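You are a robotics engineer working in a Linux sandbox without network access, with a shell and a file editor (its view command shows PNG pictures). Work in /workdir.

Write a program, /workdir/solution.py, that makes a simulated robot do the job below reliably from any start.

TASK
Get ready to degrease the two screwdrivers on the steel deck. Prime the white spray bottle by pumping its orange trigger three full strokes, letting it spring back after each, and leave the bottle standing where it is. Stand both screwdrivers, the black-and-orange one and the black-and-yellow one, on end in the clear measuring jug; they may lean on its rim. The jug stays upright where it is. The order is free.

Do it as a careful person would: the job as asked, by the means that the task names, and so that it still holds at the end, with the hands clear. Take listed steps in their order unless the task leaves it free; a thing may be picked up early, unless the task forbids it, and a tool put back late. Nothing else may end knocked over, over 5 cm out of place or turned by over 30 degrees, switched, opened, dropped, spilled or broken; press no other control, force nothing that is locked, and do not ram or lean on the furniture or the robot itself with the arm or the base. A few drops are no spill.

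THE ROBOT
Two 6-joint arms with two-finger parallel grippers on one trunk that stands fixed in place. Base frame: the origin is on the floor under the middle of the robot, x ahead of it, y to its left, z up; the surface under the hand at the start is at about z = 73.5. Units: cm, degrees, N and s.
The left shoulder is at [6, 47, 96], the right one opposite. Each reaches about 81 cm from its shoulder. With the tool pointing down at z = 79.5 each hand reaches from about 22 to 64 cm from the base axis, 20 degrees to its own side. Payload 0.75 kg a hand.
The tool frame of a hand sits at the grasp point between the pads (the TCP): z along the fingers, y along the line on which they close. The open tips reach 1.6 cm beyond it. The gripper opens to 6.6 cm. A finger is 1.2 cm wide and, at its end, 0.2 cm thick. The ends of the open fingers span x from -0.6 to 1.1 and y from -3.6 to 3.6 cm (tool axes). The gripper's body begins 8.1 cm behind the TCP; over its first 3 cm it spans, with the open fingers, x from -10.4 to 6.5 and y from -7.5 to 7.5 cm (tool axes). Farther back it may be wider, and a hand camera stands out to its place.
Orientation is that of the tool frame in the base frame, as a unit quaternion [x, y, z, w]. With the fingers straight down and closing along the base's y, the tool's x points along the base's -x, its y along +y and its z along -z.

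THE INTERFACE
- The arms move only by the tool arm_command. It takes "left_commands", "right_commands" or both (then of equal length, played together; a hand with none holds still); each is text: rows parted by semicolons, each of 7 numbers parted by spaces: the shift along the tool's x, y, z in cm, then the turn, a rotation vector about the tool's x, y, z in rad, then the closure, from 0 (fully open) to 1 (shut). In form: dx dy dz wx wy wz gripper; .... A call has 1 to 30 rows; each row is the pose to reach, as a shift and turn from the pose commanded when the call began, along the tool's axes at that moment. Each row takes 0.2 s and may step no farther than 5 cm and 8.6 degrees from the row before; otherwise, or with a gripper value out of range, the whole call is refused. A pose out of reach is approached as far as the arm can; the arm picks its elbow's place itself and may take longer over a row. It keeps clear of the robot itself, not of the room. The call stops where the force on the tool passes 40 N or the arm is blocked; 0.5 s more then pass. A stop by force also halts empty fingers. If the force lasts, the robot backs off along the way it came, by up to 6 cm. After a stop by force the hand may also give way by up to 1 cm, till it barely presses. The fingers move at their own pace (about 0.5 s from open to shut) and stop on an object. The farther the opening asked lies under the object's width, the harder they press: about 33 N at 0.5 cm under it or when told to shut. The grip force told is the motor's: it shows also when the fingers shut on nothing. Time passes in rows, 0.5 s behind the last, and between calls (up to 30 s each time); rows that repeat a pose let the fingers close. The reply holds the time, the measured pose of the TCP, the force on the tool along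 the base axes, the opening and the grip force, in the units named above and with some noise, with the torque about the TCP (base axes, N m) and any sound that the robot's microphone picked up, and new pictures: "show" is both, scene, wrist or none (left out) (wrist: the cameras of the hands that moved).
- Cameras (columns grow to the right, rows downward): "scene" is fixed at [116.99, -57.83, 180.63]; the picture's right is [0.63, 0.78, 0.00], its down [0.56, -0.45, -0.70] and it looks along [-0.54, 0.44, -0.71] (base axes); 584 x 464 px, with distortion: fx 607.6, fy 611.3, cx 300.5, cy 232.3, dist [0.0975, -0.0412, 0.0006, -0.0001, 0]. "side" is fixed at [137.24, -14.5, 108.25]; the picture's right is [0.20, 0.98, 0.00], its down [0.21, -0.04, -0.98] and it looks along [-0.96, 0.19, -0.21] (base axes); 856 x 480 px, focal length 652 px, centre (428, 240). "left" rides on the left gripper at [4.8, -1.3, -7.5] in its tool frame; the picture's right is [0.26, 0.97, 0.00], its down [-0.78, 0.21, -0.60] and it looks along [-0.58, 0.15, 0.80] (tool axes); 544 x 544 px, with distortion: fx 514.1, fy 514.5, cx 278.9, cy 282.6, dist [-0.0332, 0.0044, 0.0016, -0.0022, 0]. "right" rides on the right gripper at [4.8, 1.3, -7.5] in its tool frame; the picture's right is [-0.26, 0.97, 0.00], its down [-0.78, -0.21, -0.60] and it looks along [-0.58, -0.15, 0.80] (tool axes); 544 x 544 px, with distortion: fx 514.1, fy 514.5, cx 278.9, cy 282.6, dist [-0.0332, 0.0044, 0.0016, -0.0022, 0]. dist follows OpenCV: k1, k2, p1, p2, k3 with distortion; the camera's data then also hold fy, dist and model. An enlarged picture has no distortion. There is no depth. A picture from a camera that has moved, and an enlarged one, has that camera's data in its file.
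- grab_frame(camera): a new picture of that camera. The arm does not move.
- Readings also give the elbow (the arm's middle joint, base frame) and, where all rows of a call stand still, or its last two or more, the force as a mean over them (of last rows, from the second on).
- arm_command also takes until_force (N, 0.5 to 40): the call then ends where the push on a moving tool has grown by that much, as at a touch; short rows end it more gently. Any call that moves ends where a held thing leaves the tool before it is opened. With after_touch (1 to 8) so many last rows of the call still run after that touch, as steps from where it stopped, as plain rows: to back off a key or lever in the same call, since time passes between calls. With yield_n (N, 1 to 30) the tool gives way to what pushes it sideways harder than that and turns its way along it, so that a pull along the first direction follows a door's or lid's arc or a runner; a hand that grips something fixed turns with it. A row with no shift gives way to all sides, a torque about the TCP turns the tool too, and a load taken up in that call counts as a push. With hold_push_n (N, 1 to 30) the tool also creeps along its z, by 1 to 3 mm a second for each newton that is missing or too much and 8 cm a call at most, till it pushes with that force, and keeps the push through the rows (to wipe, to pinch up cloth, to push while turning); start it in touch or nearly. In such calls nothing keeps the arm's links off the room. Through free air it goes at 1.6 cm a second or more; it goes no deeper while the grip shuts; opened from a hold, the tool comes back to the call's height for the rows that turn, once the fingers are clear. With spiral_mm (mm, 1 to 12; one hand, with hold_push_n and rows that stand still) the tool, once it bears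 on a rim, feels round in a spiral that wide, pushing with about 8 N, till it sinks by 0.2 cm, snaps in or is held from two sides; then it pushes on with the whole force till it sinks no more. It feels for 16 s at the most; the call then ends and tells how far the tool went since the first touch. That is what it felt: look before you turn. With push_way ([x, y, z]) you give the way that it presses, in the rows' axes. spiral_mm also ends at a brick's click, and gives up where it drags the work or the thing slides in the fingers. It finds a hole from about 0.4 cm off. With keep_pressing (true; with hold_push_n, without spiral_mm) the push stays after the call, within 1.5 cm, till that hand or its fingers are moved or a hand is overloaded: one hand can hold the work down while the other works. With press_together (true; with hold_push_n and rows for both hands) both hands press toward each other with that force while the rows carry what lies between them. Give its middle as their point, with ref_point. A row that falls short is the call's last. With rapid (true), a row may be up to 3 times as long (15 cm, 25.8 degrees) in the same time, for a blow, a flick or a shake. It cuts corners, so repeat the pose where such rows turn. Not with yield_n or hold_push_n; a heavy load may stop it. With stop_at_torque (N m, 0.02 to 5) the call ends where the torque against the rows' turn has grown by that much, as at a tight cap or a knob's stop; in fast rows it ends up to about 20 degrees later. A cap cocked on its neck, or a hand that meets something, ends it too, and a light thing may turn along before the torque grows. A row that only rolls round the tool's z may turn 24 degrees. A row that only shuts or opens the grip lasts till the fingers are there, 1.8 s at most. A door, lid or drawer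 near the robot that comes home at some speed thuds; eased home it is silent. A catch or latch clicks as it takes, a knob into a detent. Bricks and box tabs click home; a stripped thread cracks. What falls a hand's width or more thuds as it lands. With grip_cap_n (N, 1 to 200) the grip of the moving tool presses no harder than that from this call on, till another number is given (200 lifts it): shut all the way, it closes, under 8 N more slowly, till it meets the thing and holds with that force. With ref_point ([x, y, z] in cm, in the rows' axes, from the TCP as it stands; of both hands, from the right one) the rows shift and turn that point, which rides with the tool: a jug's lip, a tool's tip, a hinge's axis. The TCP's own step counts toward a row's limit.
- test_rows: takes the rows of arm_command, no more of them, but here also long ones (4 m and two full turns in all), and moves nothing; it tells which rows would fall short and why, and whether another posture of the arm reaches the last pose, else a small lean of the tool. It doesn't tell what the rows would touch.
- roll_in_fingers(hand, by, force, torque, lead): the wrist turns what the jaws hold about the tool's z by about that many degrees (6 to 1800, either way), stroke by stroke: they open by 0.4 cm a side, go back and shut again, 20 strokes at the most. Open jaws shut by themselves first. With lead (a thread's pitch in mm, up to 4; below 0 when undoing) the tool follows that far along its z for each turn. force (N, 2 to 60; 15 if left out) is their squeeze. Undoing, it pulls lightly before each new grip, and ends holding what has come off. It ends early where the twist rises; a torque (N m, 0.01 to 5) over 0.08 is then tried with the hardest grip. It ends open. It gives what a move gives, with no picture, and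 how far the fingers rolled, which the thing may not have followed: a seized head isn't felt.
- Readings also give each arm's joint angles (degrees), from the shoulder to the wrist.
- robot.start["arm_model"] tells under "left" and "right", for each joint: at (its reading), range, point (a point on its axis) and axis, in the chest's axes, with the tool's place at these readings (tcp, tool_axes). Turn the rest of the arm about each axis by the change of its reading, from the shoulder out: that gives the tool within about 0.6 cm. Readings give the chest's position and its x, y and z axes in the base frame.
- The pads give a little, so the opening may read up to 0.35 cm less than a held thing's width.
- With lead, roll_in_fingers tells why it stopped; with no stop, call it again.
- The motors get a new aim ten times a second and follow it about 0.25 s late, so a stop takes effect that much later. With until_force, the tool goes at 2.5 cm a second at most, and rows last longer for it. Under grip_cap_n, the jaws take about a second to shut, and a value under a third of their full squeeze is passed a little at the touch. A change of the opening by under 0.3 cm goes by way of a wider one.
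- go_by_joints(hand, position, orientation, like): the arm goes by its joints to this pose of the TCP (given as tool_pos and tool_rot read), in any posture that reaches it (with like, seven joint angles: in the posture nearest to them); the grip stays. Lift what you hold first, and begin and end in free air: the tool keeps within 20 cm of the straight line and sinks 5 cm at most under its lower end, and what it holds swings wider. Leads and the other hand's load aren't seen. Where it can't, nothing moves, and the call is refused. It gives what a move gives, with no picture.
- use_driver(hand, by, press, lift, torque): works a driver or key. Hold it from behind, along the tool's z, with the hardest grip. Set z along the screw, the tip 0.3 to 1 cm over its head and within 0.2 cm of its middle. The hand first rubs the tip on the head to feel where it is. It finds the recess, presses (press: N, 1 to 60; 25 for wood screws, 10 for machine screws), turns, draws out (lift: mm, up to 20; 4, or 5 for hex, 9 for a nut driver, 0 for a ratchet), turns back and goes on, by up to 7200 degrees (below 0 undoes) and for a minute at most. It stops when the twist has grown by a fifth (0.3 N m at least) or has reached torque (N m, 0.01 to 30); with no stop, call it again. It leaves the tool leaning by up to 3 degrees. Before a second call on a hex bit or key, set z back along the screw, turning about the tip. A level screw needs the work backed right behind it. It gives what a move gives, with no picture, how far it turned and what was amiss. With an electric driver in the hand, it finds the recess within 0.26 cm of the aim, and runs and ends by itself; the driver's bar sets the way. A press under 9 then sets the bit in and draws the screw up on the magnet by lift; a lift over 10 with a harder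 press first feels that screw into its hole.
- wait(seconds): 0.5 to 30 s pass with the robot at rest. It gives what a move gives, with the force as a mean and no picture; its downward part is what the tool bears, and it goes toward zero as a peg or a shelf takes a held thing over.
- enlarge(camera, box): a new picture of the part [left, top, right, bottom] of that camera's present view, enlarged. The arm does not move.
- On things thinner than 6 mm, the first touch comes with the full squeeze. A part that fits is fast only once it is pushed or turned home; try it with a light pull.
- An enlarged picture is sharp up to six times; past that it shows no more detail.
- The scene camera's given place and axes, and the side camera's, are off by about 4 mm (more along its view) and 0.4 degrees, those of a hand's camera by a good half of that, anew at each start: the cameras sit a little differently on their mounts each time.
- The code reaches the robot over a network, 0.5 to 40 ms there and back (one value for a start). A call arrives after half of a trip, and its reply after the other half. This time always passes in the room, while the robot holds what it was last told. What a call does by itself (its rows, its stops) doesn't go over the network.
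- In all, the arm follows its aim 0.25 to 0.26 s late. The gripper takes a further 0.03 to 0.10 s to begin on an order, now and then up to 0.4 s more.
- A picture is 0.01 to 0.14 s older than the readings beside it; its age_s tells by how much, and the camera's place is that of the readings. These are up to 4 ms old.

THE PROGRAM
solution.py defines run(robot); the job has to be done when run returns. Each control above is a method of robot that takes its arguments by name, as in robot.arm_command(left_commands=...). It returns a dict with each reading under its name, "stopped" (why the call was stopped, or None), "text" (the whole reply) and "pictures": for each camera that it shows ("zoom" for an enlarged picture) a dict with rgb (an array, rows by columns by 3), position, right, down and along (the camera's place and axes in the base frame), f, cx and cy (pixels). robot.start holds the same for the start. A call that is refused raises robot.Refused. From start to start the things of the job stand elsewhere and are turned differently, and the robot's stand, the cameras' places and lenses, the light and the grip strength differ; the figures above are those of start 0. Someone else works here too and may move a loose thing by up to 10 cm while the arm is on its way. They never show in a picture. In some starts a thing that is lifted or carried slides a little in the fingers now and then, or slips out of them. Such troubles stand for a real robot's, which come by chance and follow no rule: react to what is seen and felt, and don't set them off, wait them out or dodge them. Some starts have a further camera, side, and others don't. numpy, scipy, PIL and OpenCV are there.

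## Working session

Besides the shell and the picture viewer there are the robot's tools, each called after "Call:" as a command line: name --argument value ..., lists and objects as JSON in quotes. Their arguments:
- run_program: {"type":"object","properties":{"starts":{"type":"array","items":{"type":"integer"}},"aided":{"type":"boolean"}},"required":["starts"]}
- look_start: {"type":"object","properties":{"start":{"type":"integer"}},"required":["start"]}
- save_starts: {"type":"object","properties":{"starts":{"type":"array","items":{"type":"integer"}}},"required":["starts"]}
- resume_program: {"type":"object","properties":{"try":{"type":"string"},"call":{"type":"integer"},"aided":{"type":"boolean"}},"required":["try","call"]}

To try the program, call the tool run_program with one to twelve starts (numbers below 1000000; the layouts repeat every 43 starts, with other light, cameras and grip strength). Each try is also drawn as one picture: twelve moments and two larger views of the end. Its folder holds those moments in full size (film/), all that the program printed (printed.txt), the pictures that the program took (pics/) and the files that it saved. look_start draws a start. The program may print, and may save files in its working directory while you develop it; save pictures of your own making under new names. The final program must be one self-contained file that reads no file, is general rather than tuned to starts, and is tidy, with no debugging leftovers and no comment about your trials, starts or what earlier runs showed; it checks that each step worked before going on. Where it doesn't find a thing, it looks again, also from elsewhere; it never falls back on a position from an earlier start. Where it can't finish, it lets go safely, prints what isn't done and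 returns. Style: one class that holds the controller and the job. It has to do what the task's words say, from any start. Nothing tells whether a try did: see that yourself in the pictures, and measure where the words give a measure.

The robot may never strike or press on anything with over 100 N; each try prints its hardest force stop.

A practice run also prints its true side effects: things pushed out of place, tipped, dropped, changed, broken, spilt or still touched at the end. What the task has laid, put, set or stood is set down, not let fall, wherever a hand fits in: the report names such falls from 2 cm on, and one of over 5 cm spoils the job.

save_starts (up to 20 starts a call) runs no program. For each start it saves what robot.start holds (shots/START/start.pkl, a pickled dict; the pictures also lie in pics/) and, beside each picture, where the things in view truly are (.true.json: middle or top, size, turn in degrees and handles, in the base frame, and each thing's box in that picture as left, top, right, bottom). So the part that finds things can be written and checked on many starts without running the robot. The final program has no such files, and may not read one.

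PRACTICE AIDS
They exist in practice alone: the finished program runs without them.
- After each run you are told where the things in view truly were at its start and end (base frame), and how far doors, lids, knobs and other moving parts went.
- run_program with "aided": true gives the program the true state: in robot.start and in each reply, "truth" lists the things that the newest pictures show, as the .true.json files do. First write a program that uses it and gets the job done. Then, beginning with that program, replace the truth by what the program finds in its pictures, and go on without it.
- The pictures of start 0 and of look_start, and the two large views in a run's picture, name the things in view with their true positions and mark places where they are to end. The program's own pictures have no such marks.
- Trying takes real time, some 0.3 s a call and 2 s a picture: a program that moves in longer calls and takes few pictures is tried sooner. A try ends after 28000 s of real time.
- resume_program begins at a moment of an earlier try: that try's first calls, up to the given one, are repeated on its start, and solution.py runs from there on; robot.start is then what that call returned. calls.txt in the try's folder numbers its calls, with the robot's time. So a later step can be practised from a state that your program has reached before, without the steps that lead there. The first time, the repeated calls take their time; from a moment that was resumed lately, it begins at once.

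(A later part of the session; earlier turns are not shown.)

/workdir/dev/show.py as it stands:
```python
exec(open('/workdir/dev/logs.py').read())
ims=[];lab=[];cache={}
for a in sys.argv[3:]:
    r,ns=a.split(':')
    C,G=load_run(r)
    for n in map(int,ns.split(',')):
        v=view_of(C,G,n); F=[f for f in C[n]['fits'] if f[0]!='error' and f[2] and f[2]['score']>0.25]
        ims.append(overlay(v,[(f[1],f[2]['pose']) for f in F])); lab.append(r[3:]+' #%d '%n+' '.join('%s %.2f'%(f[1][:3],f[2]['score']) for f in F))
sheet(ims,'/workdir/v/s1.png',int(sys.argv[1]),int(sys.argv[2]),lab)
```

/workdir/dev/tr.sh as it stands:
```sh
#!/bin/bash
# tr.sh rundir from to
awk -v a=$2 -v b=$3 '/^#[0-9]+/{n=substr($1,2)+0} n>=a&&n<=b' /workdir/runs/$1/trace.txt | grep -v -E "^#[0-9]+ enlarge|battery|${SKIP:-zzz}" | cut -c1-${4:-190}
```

Call:
run_program --starts '[3,9,12,17,18,19,20,21,22,23,24,25]' --aided true

```text
start 3: the program ran to its end; ended at 179 s after 160 calls; force stops 0; side effects: none; picture: runs/014_start3/film.png
truly, at the start (base frame, cm): spray bottle trigger middle [56.5, 12.1, 96.0], turned to -0.0 degrees (shut 0.0, open 20.0); cross screwdriver middle [63.0, -29.9, 75.0], turned -124.0 degrees; flat screwdriver middle [42.3, 5.2, 75.0], turned 92.0 degrees; camera light switch middle [42.6, 76.6, 102.0], turned to 25.0 degrees (shut -25.0, open 25.0); tape measure middle [51.3, -37.0, 76.8], turned 90.0 degrees; measuring jug middle [58.5, -8.2, 80.7], turned -79.0 degrees; spray bottle middle [56.5, 15.7, 87.0], turned 90.0 degrees
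truly, at the end (base frame, cm): spray bottle trigger middle [55.9, 11.4, 96.0], turned to -0.0 degrees (shut 0.0, open 20.0); cross screwdriver middle [55.9, -7.0, 83.3], turned -34.0 degrees; flat screwdriver middle [57.0, -9.5, 83.9], turned 42.0 degrees; tape measure middle [51.3, -37.0, 76.8], turned 90.0 degrees
truly, parts that move: spray bottle trigger turns from 0 (shut) to 20 (open) degrees: -0 at the start, -0 to 20 on the way, -0 at the end; camera light switch turns from -25 (shut) to 25 (open) degrees: 25 at the start, 25 to 25 on the way, 25 at the end
#57 pick orange right m 28.3 way -1 tilt -15 roll 9 g -1.5 o 6.6
#110 pick yellow right m 30.4 way -1 tilt 15 roll -9 g -2.2 o 6.6
Done.

start 9: the program ran to its end; ended at 361 s after 303 calls; force stops 1, the hardest at 40 N; side effects: none; picture: runs/014_start9/film.png
truly, at the start (base frame, cm): spray bottle trigger middle [51.5, 17.1, 96.0], turned to -0.0 degrees (shut 0.0, open 20.0); cross screwdriver middle [57.1, -27.6, 75.0], turned 1.0 degrees; flat screwdriver middle [36.9, 9.7, 75.0], turned 171.0 degrees; measuring jug middle [59.5, 2.8, 80.7], turned -86.0 degrees; tape measure middle [41.5, -38.6, 76.8], turned 90.0 degrees; spray bottle middle [51.5, 20.7, 87.0], turned 90.0 degrees
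truly, at the end (base frame, cm): spray bottle trigger middle [51.8, 16.5, 96.0], turned to -0.0 degrees (shut 0.0, open 20.0); cross screwdriver middle [59.7, 1.9, 83.5], turned 104.0 degrees; flat screwdriver middle [57.0, 4.4, 84.2], turned 17.0 degrees; tape measure middle [41.5, -38.6, 76.8], turned 90.0 degrees; spray bottle middle [51.7, 20.2, 87.0], turned 92.0 degrees
truly, parts that move: spray bottle trigger turns from 0 (shut) to 20 (open) degrees: -0 at the start, -0 to 20 on the way, -0 at the end
#16 searched ['bottle', 'jug', 'orange', 'yellow', 'tape m'] missing set()
#67 pick orange right m 31.9 way -1 tilt 27 roll -8 g -2.6 o 6.6
#80 STOP stopped in row 8 (right hand): the held thing left the tool; the commanded pose is now the measured one
Trouble: the right arm was stopped: stopped in row 8 (right hand): the held thing left the tool; the commanded pose is now the measured one.
  (at #80 in stand)
Trouble: the orange screwdriver is not in the fingers.
  (at #80 in check_grip)
#89 pick orange right m 31.9 way -1 tilt 27 roll -8 g -2.6 o 6.6
#102 STOP stopped in row 10 (right hand): the held thing left the tool; the commanded pose is now the measured one
Trouble: the right arm was stopped: stopped in row 10 (right hand): the held thing left the tool; the commanded pose is now the measured one.
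  (at #102 in stand)
Trouble: the orange screwdriver is not in the fingers.
  (at #102 in check_grip)
#111 pick orange right m 31.2 way -1 tilt 15 roll -9 g -2.2 o 6.6
#167 pick yellow left m 28.3 way -1 tilt 0 roll 0 g -1.8 o 6.6
Trouble: the way to the yellow screwdriver is no longer free.
  (at #175 in stand)
#176 STOP stopped in row 3 (left hand): the force on the tool passed its limit at 40 N (the readings are from after the 
Trouble: the left arm was stopped: stopped in row 3 (left hand): the force on the tool passed its limit at 40 N (the readings are from after the stop); the commanded pose is now the measured one.
  (at #176 in recover)
#181 pick yellow left m 27.5 way -1 tilt -15 roll 0 g -1.6 o 6.6
#200 STOP stopped in row 8 (left hand): the held thing left the tool; the commanded pose is now the measured one
Trouble: the left arm was stopped: stopped in row 8 (left hand): the held thing left the tool; the commanded pose is now the measured one.
  (at #200 in stand)
Trouble: the yellow screwdriver is not in the fingers.
  (at #200 in check_grip)
#209 pick yellow left m 26.4 way -1 tilt -15 roll 0 g -1.6 o 6.6
#229 STOP stopped in row 8 (left hand): the held thing left the tool; the commanded pose is now the measured one
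Trouble: the left arm was stopped: stopped in row 8 (left hand): the held thing left the tool; the commanded pose is now the measured one.
  (at #229 in stand)
Trouble: the yellow screwdriver is not in the fingers.
  (at #229 in check_grip)
#245 searched ['yellow', 'jug'] missing set()
#245 pick yellow left m 21.9 way -1 tilt -15 roll 0 g -0.4 o 6.6
Done.

start 12: the program ran to its end; ended at 208 s after 185 calls; force stops 0; side effects: none; picture: runs/014_start12/film.png
truly, at the start (base frame, cm): spray bottle trigger middle [51.5, 12.1, 96.0], turned to -0.0 degrees (shut 0.0, open 20.0); cross screwdriver middle [52.2, -44.7, 75.0], turned 91.0 degrees; flat screwdriver middle [36.5, -26.8, 75.0], turned -73.0 degrees; tape measure middle [41.5, -49.1, 76.8], turned 90.0 degrees; measuring jug middle [55.9, -7.9, 80.7], turned -141.0 degrees
truly, at the end (base frame, cm): spray bottle trigger middle [51.3, 11.2, 96.0], turned to -0.0 degrees (shut 0.0, open 20.0); cross screwdriver middle [58.4, -4.9, 83.8], turned -89.0 degrees; flat screwdriver middle [54.0, -8.1, 84.3], turned -11.0 degrees; tape measure middle [41.5, -49.1, 76.8], turned 90.0 degrees; spray bottle middle [51.5, 14.8, 87.0], turned 87.0 degrees
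truly, parts that move: spray bottle trigger turns from 0 (shut) to 20 (open) degrees: -0 at the start, -0 to 20 on the way, -0 at the end
#62 pick orange right m 32.4 way -1 tilt 15 roll 0 g -2.0 o 6.6
#120 pick yellow right m 32.3 way -1 tilt 15 roll 0 g -2.0 o 6.6
Trouble: the yellow screwdriver was lost from sight.
  (at #129 in stand)
#136 pick yellow right m 32.3 way -1 tilt 15 roll 0 g -2.0 o 6.6
Done.

start 17: the program ran to its end; ended at 233 s after 227 calls; force stops 0; side effects: none; picture: runs/014_start17/film.png
truly, at the start (base frame, cm): spray bottle trigger middle [56.5, 7.1, 96.0], turned to -0.0 degrees (shut 0.0, open 20.0); cross screwdriver middle [66.0, -30.6, 75.0], turned -87.0 degrees; flat screwdriver middle [45.0, -19.9, 75.0], turned 167.0 degrees; spray bottle middle [56.5, 10.7, 87.0], turned 90.0 degrees; tape measure middle [51.2, -42.0, 76.8], turned 90.0 degrees; measuring jug middle [64.2, -9.5, 80.7], turned 90.0 degrees
truly, at the end (base frame, cm): spray bottle trigger middle [57.0, 6.9, 96.0], turned to -0.0 degrees (shut 0.0, open 20.0); cross screwdriver middle [62.3, -12.9, 83.3], turned 7.0 degrees; flat screwdriver middle [61.7, -10.2, 84.2], turned -42.0 degrees; tape measure middle [51.2, -42.0, 76.8], turned 90.0 degrees
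truly, parts that move: spray bottle trigger turns from 0 (shut) to 20 (open) degrees: -0 at the start, -0 to 20 on the way, -0 at the end
#57 pick orange right m 26.5 way -1 tilt -15 roll 9 g -1.5 o 6.6
Trouble: the orange screwdriver was lost from sight.
  (at #67 in stand)
#75 pick orange right m 26.5 way -1 tilt -15 roll 9 g -1.5 o 6.6
Trouble: the orange screwdriver is not where it was.
  (at #83 in stand)
#90 pick orange right m 24.8 way -1 tilt -15 roll 0 g -1.6 o 5.4
Trouble: the way to the orange screwdriver is no longer free.
  (at #98 in stand)
#105 pick orange - m 0.0 way 1 tilt 0 roll 0 g 0.0 o 0.0
Trouble: no hand can reach the orange screwdriver.
  (at #105 in stand)
#111 pick yellow right m 32.6 way -1 tilt 0 roll 0 g -1.8 o 6.6
#174 pick orange right m 25.5 way -1 tilt -15 roll 9 g -1.5 o 6.6
Done.

start 18: the program ran to its end; ended at 211 s after 179 calls; force stops 0; side effects: none; picture: runs/014_start18/film.png
truly, at the start (base frame, cm): spray bottle trigger middle [51.4, 7.1, 96.0], turned to -0.0 degrees (shut 0.0, open 20.0); cross screwdriver middle [53.4, -43.2, 75.0], turned 119.0 degrees; flat screwdriver middle [36.5, -19.8, 75.0], turned 153.0 degrees; measuring jug middle [56.4, -20.3, 80.7], turned -84.0 degrees; tape measure middle [41.5, -54.3, 76.8], turned 90.0 degrees
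truly, at the end (base frame, cm): spray bottle trigger middle [51.6, 6.6, 96.0], turned to -0.0 degrees (shut 0.0, open 20.0); cross screwdriver middle [58.7, -18.5, 83.8], turned 162.0 degrees; flat screwdriver middle [54.4, -20.8, 84.2], turned 90.0 degrees; tape measure middle [41.5, -54.3, 76.8], turned 90.0 degrees
truly, parts that move: spray bottle trigger turns from 0 (shut) to 20 (open) degrees: -0 at the start, -0 to 20 on the way, -0 at the end
#54 pick orange right m 32.5 way -1 tilt 15 roll 0 g -2.0 o 6.6
Trouble: the orange screwdriver was lost from sight.
  (at #64 in stand)
#72 pick orange right m 32.5 way -1 tilt 15 roll 0 g -2.0 o 6.6
#125 pick yellow right m 32.1 way -1 tilt 0 roll -10 g -1.8 o 6.6
Done.

start 19: the program ran to its end; ended at 175 s after 211 calls; force stops 0; side effects: none; picture: runs/014_start19/film.png
truly, at the start (base frame, cm): spray bottle trigger middle [51.5, 7.1, 96.0], turned to -0.0 degrees (shut 0.0, open 20.0); cross screwdriver middle [56.5, -25.3, 75.0], turned -161.0 degrees; flat screwdriver middle [32.3, -13.3, 75.0], turned -96.0 degrees; measuring jug middle [49.2, -7.2, 80.7], turned -100.0 degrees; tape measure middle [41.5, -37.5, 76.8], turned 90.0 degrees; spray bottle middle [51.5, 10.8, 87.0], turned 90.0 degrees
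truly, at the end (base frame, cm): spray bottle trigger middle [51.5, 6.2, 96.0], turned to -0.0 degrees (shut 0.0, open 20.0); cross screwdriver middle [55.4, -15.6, 74.3], turned -167.0 degrees; jug top [49.4, -5.8, 73.9], turned -100.0 degrees; flat screwdriver middle [48.1, -3.2, 84.1], turned -69.0 degrees; tape measure middle [41.5, -37.5, 76.8], turned 90.0 degrees
truly, parts that move: spray bottle trigger turns from 0 (shut) to 20 (open) degrees: -0 at the start, -0 to 20 on the way, -0 at the end
#60 pick orange right m 27.4 way -1 tilt -15 roll 9 g -1.5 o 6.6
Trouble: the orange screwdriver was lost from sight.
  (at #71 in stand)
#80 pick orange - m 0.0 way 1 tilt 0 roll 0 g 0.0 o 0.0
Trouble: no hand can reach the orange screwdriver.
  (at #80 in stand)
#86 pick orange - m 0.0 way 1 tilt 0 roll 0 g 0.0 o 0.0
Trouble: no hand can reach the orange screwdriver.
  (at #86 in stand)
#92 pick orange - m 0.0 way 1 tilt 0 roll 0 g 0.0 o 0.0
Trouble: no hand can reach the orange screwdriver.
  (at #92 in stand)
#98 pick yellow left m 32.6 way -1 tilt 27 roll 0 g -2.2 o 6.6
#162 pick orange - m 0.0 way 1 tilt 0 roll 0 g 0.0 o 0.0
Trouble: no hand can reach the orange screwdriver.
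  (at #162 in stand)
#167 pick orange - m 0.0 way 1 tilt 0 roll 0 g 0.0 o 0.0
Trouble: no hand can reach the orange screwdriver.
  (at #167 in stand)
#172 pick orange - m 0.0 way 1 tilt 0 roll 0 g 0.0 o 0.0
Trouble: no hand can reach the orange screwdriver.
  (at #172 in stand)
#177 pick orange - m 0.0 way 1 tilt 0 roll 0 g 0.0 o 0.0
Trouble: no hand can reach the orange screwdriver.
  (at #177 in stand)
#189 pick orange - m 0.0 way 1 tilt 0 roll 0 g 0.0 o 0.0
Trouble: no hand can reach the orange screwdriver.
  (at #189 in stand)
#194 pick orange - m 0.0 way 1 tilt 0 roll 0 g 0.0 o 0.0
Trouble: no hand can reach the orange screwdriver.
  (at #194 in stand)
#199 pick orange - m 0.0 way 1 tilt 0 roll 0 g 0.0 o 0.0
Trouble: no hand can reach the orange screwdriver.
  (at #199 in stand)
#204 pick orange - m 0.0 way 1 tilt 0 roll 0 g 0.0 o 0.0
Trouble: no hand can reach the orange screwdriver.
  (at #204 in stand)
Not done: the orange screwdriver is not seen standing in the jug.

start 20: the program ran to its end; ended at 195 s after 179 calls; force stops 0; side effects: none; picture: runs/014_start20/film.png
truly, at the start (base frame, cm): spray bottle trigger middle [56.5, 12.1, 96.0], turned to -0.0 degrees (shut 0.0, open 20.0); cross screwdriver middle [60.0, -40.7, 75.0], turned 39.0 degrees; flat screwdriver middle [42.9, -10.3, 75.0], turned 39.0 degrees; tape measure middle [46.5, -46.8, 76.8], turned 90.0 degrees; measuring jug middle [63.3, -14.3, 80.7], turned 102.0 degrees
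truly, at the end (base frame, cm): spray bottle trigger middle [56.2, 12.2, 96.0], turned to -0.0 degrees (shut 0.0, open 20.0); cross screwdriver middle [63.8, -13.8, 83.6], turned -108.0 degrees; jug top [64.0, -15.8, 73.9], turned 103.0 degrees; flat screwdriver middle [61.5, -17.9, 84.2], turned 2.0 degrees; tape measure middle [46.5, -46.8, 76.8], turned 90.0 degrees
truly, parts that move: spray bottle trigger turns from 0 (shut) to 20 (open) degrees: -0 at the start, -0 to 20 on the way, -0 at the end
#55 pick orange right m 31.1 way -1 tilt 0 roll 10 g -1.8 o 6.6
Trouble: the orange screwdriver was lost from sight.
  (at #65 in stand)
#73 pick orange right m 30.3 way -1 tilt 15 roll 9 g -2.1 o 5.4
#128 pick yellow right m 31.3 way -1 tilt 15 roll 0 g -2.0 o 6.6
Done.

start 21: the program ran to its end; ended at 207 s after 190 calls; force stops 0; side effects: none; picture: runs/014_start21/film.png
truly, at the start (base frame, cm): spray bottle trigger middle [51.5, 12.1, 96.0], turned to -0.0 degrees (shut 0.0, open 20.0); cross screwdriver middle [50.2, -39.7, 75.0], turned -179.0 degrees; flat screwdriver middle [36.5, -24.6, 75.0], turned 75.0 degrees; measuring jug middle [50.3, -24.9, 80.7], turned -81.0 degrees; tape measure middle [41.5, -52.7, 76.8], turned 90.0 degrees
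truly, at the end (base frame, cm): spray bottle trigger middle [51.4, 11.2, 96.0], turned to -0.0 degrees (shut 0.0, open 20.0); cross screwdriver middle [48.5, -21.2, 82.6], turned -114.0 degrees; flat screwdriver middle [48.0, -25.2, 84.1], turned 1.0 degrees; tape measure middle [41.5, -52.7, 76.8], turned 90.0 degrees; measuring jug middle [50.3, -24.9, 80.7], turned -81.0 degrees; spray bottle middle [51.5, 14.8, 87.0], turned 88.0 degrees
truly, parts that move: spray bottle trigger turns from 0 (shut) to 20 (open) degrees: -0 at the start, -0 to 20 on the way, -0 at the end
#10 searched ['bottle', 'jug', 'orange', 'yellow', 'tape m'] missing set()
#61 pick orange right m 29.5 way 1 tilt 15 roll 0 g -2.0 o 6.6
Trouble: the orange screwdriver was lost from sight.
  (at #71 in stand)
#79 pick orange right m 31.7 way -1 tilt 15 roll 0 g -2.0 o 6.6
#135 pick yellow right m 31.8 way -1 tilt 15 roll 0 g -2.0 o 6.6
Done.

start 22: the program ran to its end; ended at 194 s after 168 calls; force stops 0; side effects: none; picture: runs/014_start22/film.png
truly, at the start (base frame, cm): spray bottle trigger middle [51.2, 17.1, 96.0], turned to -0.0 degrees (shut 0.0, open 20.0); cross screwdriver middle [47.8, -44.0, 75.0], turned -95.0 degrees; flat screwdriver middle [37.0, -16.1, 75.0], turned -88.0 degrees; tape measure middle [41.5, -49.5, 76.8], turned 90.0 degrees; measuring jug middle [49.8, -13.9, 80.7], turned 105.0 degrees
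truly, at the end (base frame, cm): spray bottle trigger middle [51.1, 16.7, 96.0], turned to -0.0 degrees (shut 0.0, open 20.0); cross screwdriver middle [50.7, -14.8, 82.9], turned 179.0 degrees; flat screwdriver middle [47.5, -15.5, 84.3], turned -23.0 degrees; tape measure middle [41.5, -49.5, 76.8], turned 90.0 degrees; spray bottle middle [51.4, 20.3, 87.0], turned 85.0 degrees
truly, parts that move: spray bottle trigger turns from 0 (shut) to 20 (open) degrees: -0 at the start, -0 to 20 on the way, -0 at the end
#14 searched ['bottle', 'jug', 'orange', 'yellow', 'tape m'] missing set()
#63 pick orange right m 32.6 way -1 tilt 15 roll 0 g -2.0 o 6.6
#119 pick yellow right m 31.8 way -1 tilt 0 roll 10 g -1.8 o 6.6
Done.

start 23: the program ran to its end; ended at 175 s after 165 calls; force stops 0; side effects: none; picture: runs/014_start23/film.png
truly, at the start (base frame, cm): spray bottle trigger middle [51.5, 17.1, 96.0], turned to -0.0 degrees (shut 0.0, open 20.0); cross screwdriver middle [43.8, -36.7, 75.0], turned 0.0 degrees; flat screwdriver middle [37.8, -25.3, 75.0], turned 25.0 degrees; camera light switch middle [37.6, 81.6, 102.0], turned to 25.0 degrees (shut -25.0, open 25.0); tape measure middle [41.5, -48.2, 76.8], turned 90.0 degrees; measuring jug middle [57.6, -10.6, 80.7], turned 179.0 degrees
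truly, at the end (base frame, cm): spray bottle trigger middle [51.2, 16.1, 96.0], turned to -0.0 degrees (shut 0.0, open 20.0); cross screwdriver middle [60.3, -8.6, 83.7], turned -98.0 degrees; flat screwdriver middle [57.4, -13.4, 83.9], turned 88.0 degrees; tape measure middle [41.5, -48.2, 76.8], turned 90.0 degrees; camera light switch middle [37.6, 81.6, 102.0], turned to 25.0 degrees (shut -25.0, open 25.0); spray bottle middle [51.5, 19.7, 87.0], turned 85.0 degrees
truly, parts that move: spray bottle trigger turns from 0 (shut) to 20 (open) degrees: -0 at the start, -0 to 20 on the way, -0 at the end; camera light switch turns from -25 (shut) to 25 (open) degrees: 25 at the start, 25 to 25 on the way, 25 at the end
#60 pick orange right m 32.0 way -1 tilt 15 roll -9 g -2.2 o 6.6
#113 pick yellow right m 30.3 way -1 tilt 0 roll 0 g -1.8 o 6.6
Done.

start 24: the program ran to its end; ended at 768 s after 549 calls; force stops 0; side effects: none; picture: runs/014_start24/film.png
truly, at the start (base frame, cm): spray bottle trigger middle [51.5, 17.1, 96.0], turned to -0.0 degrees (shut 0.0, open 20.0); cross screwdriver middle [51.3, -29.2, 75.0], turned -117.0 degrees; flat screwdriver middle [42.3, 9.5, 75.0], turned -171.0 degrees; camera light switch middle [37.6, 81.6, 102.0], turned to 25.0 degrees (shut -25.0, open 25.0); measuring jug middle [44.1, -5.2, 80.7], turned -156.0 degrees; tape measure middle [41.5, -36.6, 76.8], turned 90.0 degrees
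truly, at the end (base frame, cm): spray bottle trigger middle [51.0, 16.7, 96.0], turned to -0.0 degrees (shut 0.0, open 20.0); cross screwdriver middle [42.8, -5.3, 83.8], turned -21.0 degrees; jug top [45.4, -4.6, 73.9], turned -156.0 degrees; flat screwdriver middle [47.0, -2.6, 84.1], turned -109.0 degrees; tape measure middle [41.5, -36.6, 76.8], turned 90.0 degrees; camera light switch middle [37.6, 81.6, 102.0], turned to 25.0 degrees (shut -25.0, open 25.0); spray bottle middle [51.3, 20.3, 87.0], turned 86.0 degrees
truly, parts that move: spray bottle trigger turns from 0 (shut) to 20 (open) degrees: -0 at the start, -0 to 20 on the way, -0 at the end; camera light switch turns from -25 (shut) to 25 (open) degrees: 25 at the start, 25 to 25 on the way, 25 at the end
1 searched ['bottle', 'jug', 'orange', 'yellow', 'tape m'] missing set()
#66 pick orange right m 31.0 way -1 tilt 0 roll 10 g -1.8 o 6.6
Trouble: the jug is not where it was.
  (at #99 in stand)
#112 searched ['jug'] missing {'jug', 'orange screwdriver'}
Trouble: the jug was not found.
  (at #112 in stand)
#124 searched ['jug'] missing {'jug', 'orange screwdriver'}
Trouble: the jug was not found.
  (at #124 in stand)
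#162 pick yellow left m 22.6 way -1 tilt -15 roll 0 g -0.4 o 6.6
Trouble: the jug is not where it was.
  (at #190 in stand)
#202 searched ['jug'] missing {'yellow screwdriver'}
Trouble: the jug is not to be seen under the screwdriver.
  (at #208 in stand)
#221 searched ['jug'] missing {'yellow screwdriver'}
#261 searched ['yellow'] missing set()
#265 pick yellow left m 29.7 way -1 tilt 40 roll 7 g -3.0 o 6.6
Trouble: the left arm cannot follow a straight line there.
  (at #296 in stand)
#328 searched ['yellow'] missing set()
#342 searched ['bottle', 'jug', 'orange', 'yellow'] missing set()
#348 pick yellow left m 29.9 way -1 tilt 40 roll 0 g -2.5 o 6.6
#360 STOP stopped in row 9 (left hand): the held thing left the tool; the commanded pose is now the measured one
Trouble: the left arm was stopped: stopped in row 9 (left hand): the held thing left the tool; the commanded pose is now the measured one.
  (at #360 in stand)
Trouble: the yellow screwdriver is not in the fingers.
  (at #360 in check_grip)
#382 searched ['yellow', 'jug'] missing set()
#382 pick yellow left m 30.0 way -1 tilt 40 roll 0 g -2.5 o 6.6
#395 slid [ 0.   0.1 -0.7] [ 0. 26.  0.]
Trouble: the left arm cannot follow a straight line there.
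  (at #407 in stand)
Trouble: the left arm cannot follow a straight line there.
  (at #419 in stand)
Trouble: the left arm cannot follow a straight line there.
  (at #432 in stand)
Trouble: there is no place to lay the yellow screwdriver down.
  (at #433 in lay_down)
Trouble: there is no place to lay the yellow screwdriver down.
  (at #434 in lay_down)
#452 searched ['bottle', 'jug', 'orange', 'yellow'] missing {'yellow screwdriver'}
Trouble: the yellow screwdriver was not found.
  (at #452 in check_all)
#453 slid [1.2 0.  0.5] [ 0. -7. -0.]
Trouble: there is no place to lay the yellow screwdriver down.
  (at #453 in lay_down)
#455 slid [-0.6 -0.   0.7] [  0. -14.  -1.]
#485 searched ['yellow'] missing set()
#491 pick yellow left m 29.4 way -1 tilt 40 roll 0 g -2.5 o 6.6
#548 searched ['bottle', 'jug', 'orange', 'yellow'] missing set()
Done.

start 25: the program ran to its end; ended at 218 s after 191 calls; force stops 0; side effects: none; picture: runs/014_start25/film.png
truly, at the start (base frame, cm): spray bottle trigger middle [51.5, 17.1, 96.0], turned to -0.0 degrees (shut 0.0, open 20.0); cross screwdriver middle [42.4, -37.3, 75.0], turned -1.0 degrees; flat screwdriver middle [35.1, -7.4, 75.0], turned 108.0 degrees; measuring jug middle [55.7, -18.5, 80.7], turned -33.0 degrees; tape measure middle [41.5, -44.4, 76.8], turned 90.0 degrees
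truly, at the end (base frame, cm): spray bottle trigger middle [51.4, 16.4, 96.0], turned to -0.0 degrees (shut 0.0, open 20.0); cross screwdriver middle [57.0, -17.8, 83.8], turned 178.0 degrees; flat screwdriver middle [54.3, -21.0, 84.2], turned 120.0 degrees; tape measure middle [41.5, -44.4, 76.8], turned 90.0 degrees; spray bottle middle [51.6, 20.1, 87.0], turned 88.0 degrees
truly, parts that move: spray bottle trigger turns from 0 (shut) to 20 (open) degrees: -0 at the start, -0 to 20 on the way, -0 at the end; camera light switch turns from -25 (shut) to 25 (open) degrees: 25 at the start, 25 to 25 on the way, 25 at the end
#59 pick orange right m 32.2 way -1 tilt 15 roll -9 g -2.2 o 6.6
Trouble: the orange screwdriver was lost from sight.
  (at #69 in stand)
#77 pick orange right m 31.4 way -1 tilt 15 roll -9 g -2.1 o 5.4
#134 pick yellow right m 31.4 way -1 tilt 0 roll 0 g -1.8 o 6.6
#190 searched ['bottle', 'jug', 'orange', 'yellow'] missing set()
Done.
```

```bash
cd /workdir && SKIP='tape measure|sight bottle' dev/tr.sh 014_start19 55 86 200 && python3 dev/show.py 3 520 014_start19:56,69,71,75,77,78
```

```text
#55 grab_frame scene
    sight jug score 0.84 shown 1.00 [50.17 -5.86 73.5 ] yaw 0 [ 0.17 -0.19  0.  ] 
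    sight jug score 0.81 shown 1.00 [50.31 -5.88 73.5 ] yaw 0 [ 0.14 -0.35  0.  ] 
    sight orange screwdriver score 0.82 shown 1.00 [ 62.59 -23.42  75.02] yaw -161 [0.49 0.52 0.02] 
    sight orange screwdriver score 0.87 shown 1.00 [ 62.69 -23.39  75.02] yaw -161 [0.4  0.52 0.01] 
    sight yellow screwdriver score 0.69 shown 1.00 [33.97 -7.3  75.02] yaw -93 [ 0.89  0.06 -0.04] 
    sight yellow screwdriver score 0.75 shown 1.00 [33.97 -7.28 75.02] yaw -96 [ 1.5   0.28 -0.11] 
#60 pick orange right m 27.4 way -1 tilt -15 roll 9 g -1.5 o 6.6
#62 t78 r 31 [ 63.54 -20.47  89.28] miss [0.06 0.12 0.56] o 6.59 0.1 F [-24.4, -14.0, -0.9]
#63 grab_frame scene
    sight jug score 0.85 shown 1.00 [50.16 -5.77 73.5 ] yaw -0 [ 0.91 -0.61 -0.  ] 
    sight jug score 0.83 shown 1.00 [50.28 -5.73 73.5 ] yaw -0 [ 0.28 -0.46 -0.  ] 
    sight orange screwdriver score 0.83 shown 1.00 [ 62.62 -23.43  75.02] yaw -161 [0.15 0.35 0.22] 
    sight orange screwdriver score 0.87 shown 1.00 [ 62.71 -23.39  75.02] yaw -161 [0.37 0.32 0.22] 
#69 grab_frame right
    sight orange screwdriver score 0.88 shown 1.00 [ 61.57 -23.79  74.63] yaw -164 [0.49 0.18 0.01] 
#70 t82 r 8 [ 62.24 -22.44  81.4 ] miss [0.08 0.   0.55] o 6.59 0.0 F [3.3, 2.2, 4.8]
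#71 grab_frame right
      truth cross screwdriver [55.4, -15.6, 74.3] -167.0 173 [71.5, 77.0] [[60.8, -14.3, 75.0]]
    track orange screwdriver score 0.00 shown 1.00 [ 61.58 -23.82  74.63] yaw -164 [ 0.01 -0.03  0.01] [ 0.   -0.   -0.02]
Trouble: the orange screwdriver was lost from sight.
  (at #71 in stand)
STEP recover ['left']
STEP recover ['right']
#72 t86 r 13 [ 63.42 -20.37  89.4 ] miss [-0.12  0.1   0.12] o 6.59 0.1 F [-26.1, -14.3, -1.9]
#74 t94 r 31 [ 26.96 -45.01 105.63] miss [-0.04 -0.01 -0.37] o 6.59 0.0 F [12.0, 1.7, 4.1]
STEP stand ['orange screwdriver']
#75 grab_frame scene
    sight jug score 0.86 shown 1.00 [50.17 -5.85 73.5 ] yaw 0 [-0.08 -0.1   0.  ] 
    sight jug score 0.81 shown 1.00 [50.31 -5.88 73.5 ] yaw 0 [ 0.15 -0.37  0.  ] 
    sight orange screwdriver score 0.84 shown 1.00 [ 61.57 -14.34  75.02] yaw -166 [0.43 0.73 0.04] 
    sight orange screwdriver score 0.84 shown 1.00 [ 61.7  -14.3   75.02] yaw -166 [-0.02  0.61  0.04] 
    sight yellow screwdriver score 0.68 shown 1.00 [33.98 -7.3  75.02] yaw -93 [ 1.    0.12 -0.01] 
    sight yellow screwdriver score 0.75 shown 1.00 [33.97 -7.28 75.02] yaw -96 [ 1.49  0.28 -0.11] 
#80 pick orange - m 0.0 way 1 tilt 0 roll 0 g 0.0 o 0.0
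Trouble: no hand can reach the orange screwdriver.
  (at #80 in stand)
STEP recover ['left']
STEP recover ['right']
STEP stand ['orange screwdriver']
#81 grab_frame scene
    sight jug score 0.87 shown 1.00 [50.18 -5.87 73.5 ] yaw 0 [-0.07 -0.12  0.  ] 
    sight jug score 0.82 shown 1.00 [50.32 -5.88 73.5 ] yaw 0 [ 0.14 -0.35  0.  ] 
    sight orange screwdriver score 0.84 shown 1.00 [ 61.6  -14.34  75.02] yaw -166 [0.45 0.73 0.04] 
    sight orange screwdriver score 0.86 shown 1.00 [ 61.71 -14.29  75.02] yaw -166 [-0.04  0.61  0.04] 
    sight yellow screwdriver score 0.69 shown 1.00 [33.98 -7.3  75.02] yaw -93 [ 1.    0.12 -0.01] 
    sight yellow screwdriver score 0.66 shown 1.00 [33.96 -7.29 75.02] yaw -96 [ 1.47  0.27 -0.1 ] 
#86 pick orange - m 0.0 way 1 tilt 0 roll 0 g 0.0 o 0.0
Trouble: no hand can reach the orange screwdriver.
  (at #86 in stand)
STEP recover ['left']
STEP recover ['right']
STEP stand ['orange screwdriver']
```

View /workdir/v/s1.png

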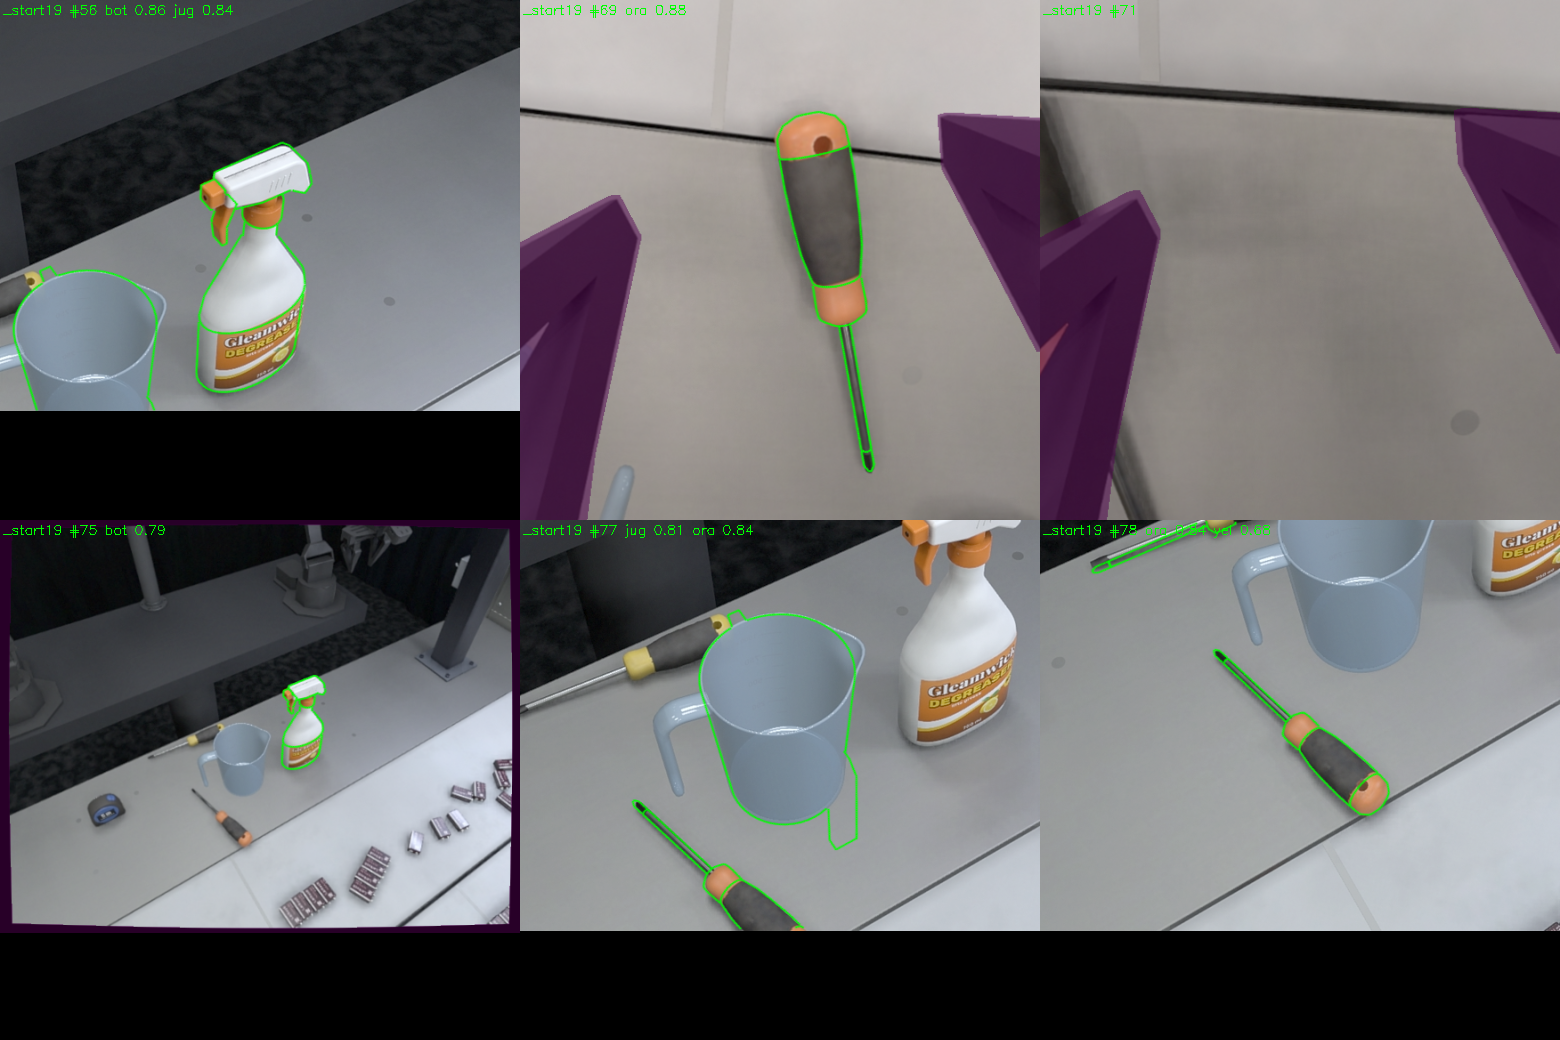

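```bash
cd /workdir && cat dev/t_plan.py; SKIP='tape measure|sight bottle|sight jug' dev/tr.sh 014_start9 74 104 200;  SKIP='tape measure|sight bottle|sight jug' dev/tr.sh 014_start9 163 182 200
```

```text
exec(open('/workdir/dev/vis1.py').read()); exec(open('/workdir/src/d_arm.py').read())
import time
def tree(T,skip=()):
    return cKDTree(np.vstack([place(F,SKINS[n]) for n,F in T.items() if n not in skip]+[place(T['jug'],JUG_TRIM)]))
for s in map(int,sys.argv[1:]) if len(sys.argv)>1 else range(33):
    if s==6: continue
    d,T=load_start(s); eye=np.array(d['pictures']['scene']['position']); nb=None
    for name in DRIVERS:
        t0=time.time(); tr=tree(T,[name])
        opts=sorted([(m,h,g,o) for h in HANDS for m,g,o in grasp_options(h,T[name],tr)],key=lambda o:-o[0])
        best=None; seen=[]
        for m,h,g,o in opts:
            key=(h,round(g[0,2],1),round(g[0,0]),round(g[0,3]))
            if key in seen: continue
            seen.append(key)
            if len(seen)>8: break
            st=stand_option(h,name,inverse(g),T['jug'],tr,nb,eye)
            if st and (best is None or m+st[0]>best[0]): best=(m+st[0],m,h,g,o,st)
        if best is None: print(s,name,'NONE',len(opts)); continue
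        _,m,h,g,o,st=best
        D=standing(name,T['jug'],st[1],st[2],0.5)@turned(X,st[3]); tool=D@g
        car=np.vstack([finger_balls(o),hand_balls(h)])
        qg=joints_for(h,T[name]@g); qs=joints_for(h,tool)
        cg=clearance(*arm_balls(h,qg,car),tr,DECK-9); cs=clearance(*arm_balls(h,qs,np.vstack([finger_balls(5.2),hand_balls(h)])),tr)
        t1=time.time()
        r=route(h,joints_for(h,shifted(T[name]@g,8*Z)),joints_for(h,shifted(tool,HOVER*Z)),np.vstack([finger_balls(3.2),hand_balls(h),driver_balls(name,inverse(g))]),tr)
        print(s,name[0],h[0],'m %.1f %.1f'%(m,st[0]),'way %d tilt %d roll %d g %.1f o %.1f'%(np.sign(g[0,0]),np.degrees(np.arcsin(g[0,2])),np.degrees(np.arcsin(g[1,2])),g[0,3],o),'c %.1f %.1f'%(cg,cs),'side %d az %d pitch %d'%(np.degrees(st[2]),np.degrees(heading(tool[:3,2])),np.degrees(np.arcsin(-tool[2,2]))),np.degrees(qg).astype(int),np.degrees(qs).astype(int),r and len(r),'%.1f %.1f'%(t1-t0,time.time()-t1))
        T[name]=standing(name,T['jug'],st[1],st[2]); nb=cKDTree(place(T[name],SKINS[name]))
#75 grab_frame right
    sight orange screwdriver score 0.85 shown 1.00 [ 51.5  -29.52  74.62] yaw -3 [-0.33  0.11  0.04] 
#76 t97 r 8 [ 46.26 -28.    80.94] miss [0.02 0.23 0.6 ] o 6.6 0.1 F [-12.0, -5.9, 5.7]
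#77 grab_frame right
    track orange screwdriver score 0.77 shown 1.00 [ 51.47 -29.05  74.89] yaw -3 [-0.04  0.47  0.26] [-0.04  0.16 -0.04]
#78 t100 r 10 [ 49.18 -28.5   76.82] miss [0.12 0.15 0.32] o 6.6 0.0 F [-12.1, -7.2, 5.0]
#80 STOP stopped in row 8 (right hand): the held thing left the tool; the commanded pose is now the measured one
#80 t103 r 13 [ 49.68 -28.38  82.42] miss [ 0.35  0.12 -2.43] o 0.0 16.0 F [-0.6, -0.9, 6.0]
Trouble: the right arm was stopped: stopped in row 8 (right hand): the held thing left the tool; the commanded pose is now the measured one.
  (at #80 in stand)
STEP recover ['left']
STEP recover ['right']
STEP check_grip ['right']
Trouble: the orange screwdriver is not in the fingers.
  (at #80 in check_grip)
#82 t108 r 15 [ 27.07 -45.28 105.43] miss [ 0.07 -0.28 -0.57] o 2.19 0.1 F [10.0, 2.9, 3.4]
STEP stand ['orange screwdriver']
#84 grab_frame scene
      truth cross screwdriver [57.0, -28.1, 75.0] 0.0 22 [72.9, 77.1] [[51.4, -28.1, 75.0]]
    sight orange screwdriver score 0.78 shown 1.00 [ 51.77 -28.33  75.02] yaw 2 [-0.11 -0.09  0.01] 
    sight orange screwdriver score 0.88 shown 1.00 [ 51.89 -28.3   75.02] yaw 1 [0.08 0.03 0.01] 
    sight yellow screwdriver score 0.49 shown 1.00 [43.81  8.29 75.02] yaw 171 [ 1.38 -0.26 -0.  ] 
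    sight yellow screwdriver score 0.61 shown 1.00 [43.92  8.33 75.02] yaw 171 [1.21 0.47 0.04] 
#89 pick orange right m 31.9 way -1 tilt 27 roll -8 g -2.6 o 6.6
#90 t117 r 13 [ 40.37 -27.02  85.  ] miss [-0.23 -0.36 -0.5 ] o 6.62 0.0 F [0.7, 0.9, 5.9]
#91 grab_frame scene
    sight orange screwdriver score 0.78 shown 1.00 [ 51.79 -28.33  75.02] yaw 2 [-0.06 -0.01  0.02] 
    sight orange screwdriver score 0.87 shown 1.00 [ 51.89 -28.3   75.02] yaw 1 [0.07 0.03 0.01] 
    sight yellow screwdriver score 0.49 shown 1.00 [43.82  8.3  75.02] yaw 171 [ 1.39 -0.25 -0.  ] 
    sight yellow screwdriver score 0.62 shown 1.00 [43.92  8.33 75.02] yaw 171 [1.2  0.47 0.04] 
#97 grab_frame right
    sight orange screwdriver score 0.84 shown 1.00 [ 51.08 -29.78  74.98] yaw -3 [-0.61 -0.07  0.03] 
#98 t121 r 7 [ 45.7  -28.7   80.28] miss [-0.19 -0.26 -0.48] o 6.62 0.1 F [-10.8, -5.9, 4.1]
#99 grab_frame right
    track orange screwdriver score 0.76 shown 1.00 [ 51.34 -29.38  74.98] yaw -3 [0.26 0.41 0.02] [ 0.49 -0.24  0.08]
#100 t124 r 10 [ 49.07 -28.93  76.41] miss [ 0.13  0.06 -0.19] o 6.62 0.1 F [-12.4, -5.8, 7.8]
#102 STOP stopped in row 10 (right hand): the held thing left the tool; the commanded pose is now the measured one
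#102 t128 r 12 [ 49.38 -28.84  83.24] miss [ 0.2   0.11 -1.19] o 0.0 17.6 F [3.5, 1.8, 5.1]
Trouble: the right arm was stopped: stopped in row 10 (right hand): the held thing left the tool; the commanded pose is now the measured one.
  (at #102 in stand)
STEP recover ['left']
STEP recover ['right']
STEP check_grip ['right']
Trouble: the orange screwdriver is not in the fingers.
  (at #102 in check_grip)
#104 t133 r 14 [ 27.08 -45.06 105.51] miss [ 0.08 -0.06 -0.49] o 2.18 0.1 F [13.1, 2.4, 5.1]
STEP stand ['orange screwdriver']
#163 grab_frame scene
    sight yellow screwdriver score 0.49 shown 1.00 [43.8   8.29 75.02] yaw 171 [ 1.37 -0.26 -0.  ] 
    sight yellow screwdriver score 0.61 shown 1.00 [43.92  8.33 75.02] yaw 171 [1.22 0.48 0.04] 
#167 pick yellow left m 28.3 way -1 tilt 0 roll 0 g -1.8 o 6.6
#169 t205 l 46 [48.3   6.4  87.47] miss [-0.32 -0.21 -0.41] o 6.6 0.0 F [-5.0, 4.7, 2.5]
#170 grab_frame scene
    sight yellow screwdriver score 0.48 shown 1.00 [43.82  8.29 75.02] yaw 172 [ 1.35 -0.74 -0.04] 
    sight yellow screwdriver score 0.52 shown 1.00 [43.92  8.32 75.02] yaw 170 [ 1.1  -0.18 -0.05] 
#175 grab_frame left
    sight yellow screwdriver score 0.85 shown 1.00 [43.3   8.87 74.81] yaw 170 [ 0.4  -0.19 -0.01] 
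Trouble: the way to the yellow screwdriver is no longer free.
  (at #175 in stand)
STEP recover ['left']
#176 STOP stopped in row 3 (left hand): the force on the tool passed its limit at 40 N (the readings are from after the 
#176 t208 l 53 [48.35  5.29 89.85] miss [ 21.35 -39.71 -16.15] o 6.6 0.1 F [-2.6, 3.3, 2.5]
Trouble: the left arm was stopped: stopped in row 3 (left hand): the force on the tool passed its limit at 40 N (the readings are from after the stop); the commanded pose is now the measured one.
  (at #176 in recover)
STEP recover ['right']
STEP stand ['yellow screwdriver']
#177 grab_frame scene
    sight yellow screwdriver score 0.49 shown 1.00 [43.8   8.3  75.02] yaw 171 [ 1.33 -0.73 -0.05] 
    sight yellow screwdriver score 0.56 shown 1.00 [43.92  8.33 75.02] yaw 170 [1.23 0.08 0.04] 
#181 pick yellow left m 27.5 way -1 tilt -15 roll 0 g -1.6 o 6.6
#182 t216 l 20 [46.12  9.55 88.92] miss [-0.23 -0.59  0.57] o 6.6 0.0 F [-10.7, 9.8, 1.7]
```

```bash
cd /workdir && python3 dev/show.py 3 520 014_start9:163,170,175,177,189,191
```

```text
Traceback (most recent call last):
  File "/workdir/dev/show.py", line 7, in <module>
    v=view_of(C,G,n); F=[f for f in C[n]['fits'] if f[0]!='error' and f[2] and f[2]['score']>0.25]
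  File "<string>", line 20, in view_of
KeyError: 'camera'
```

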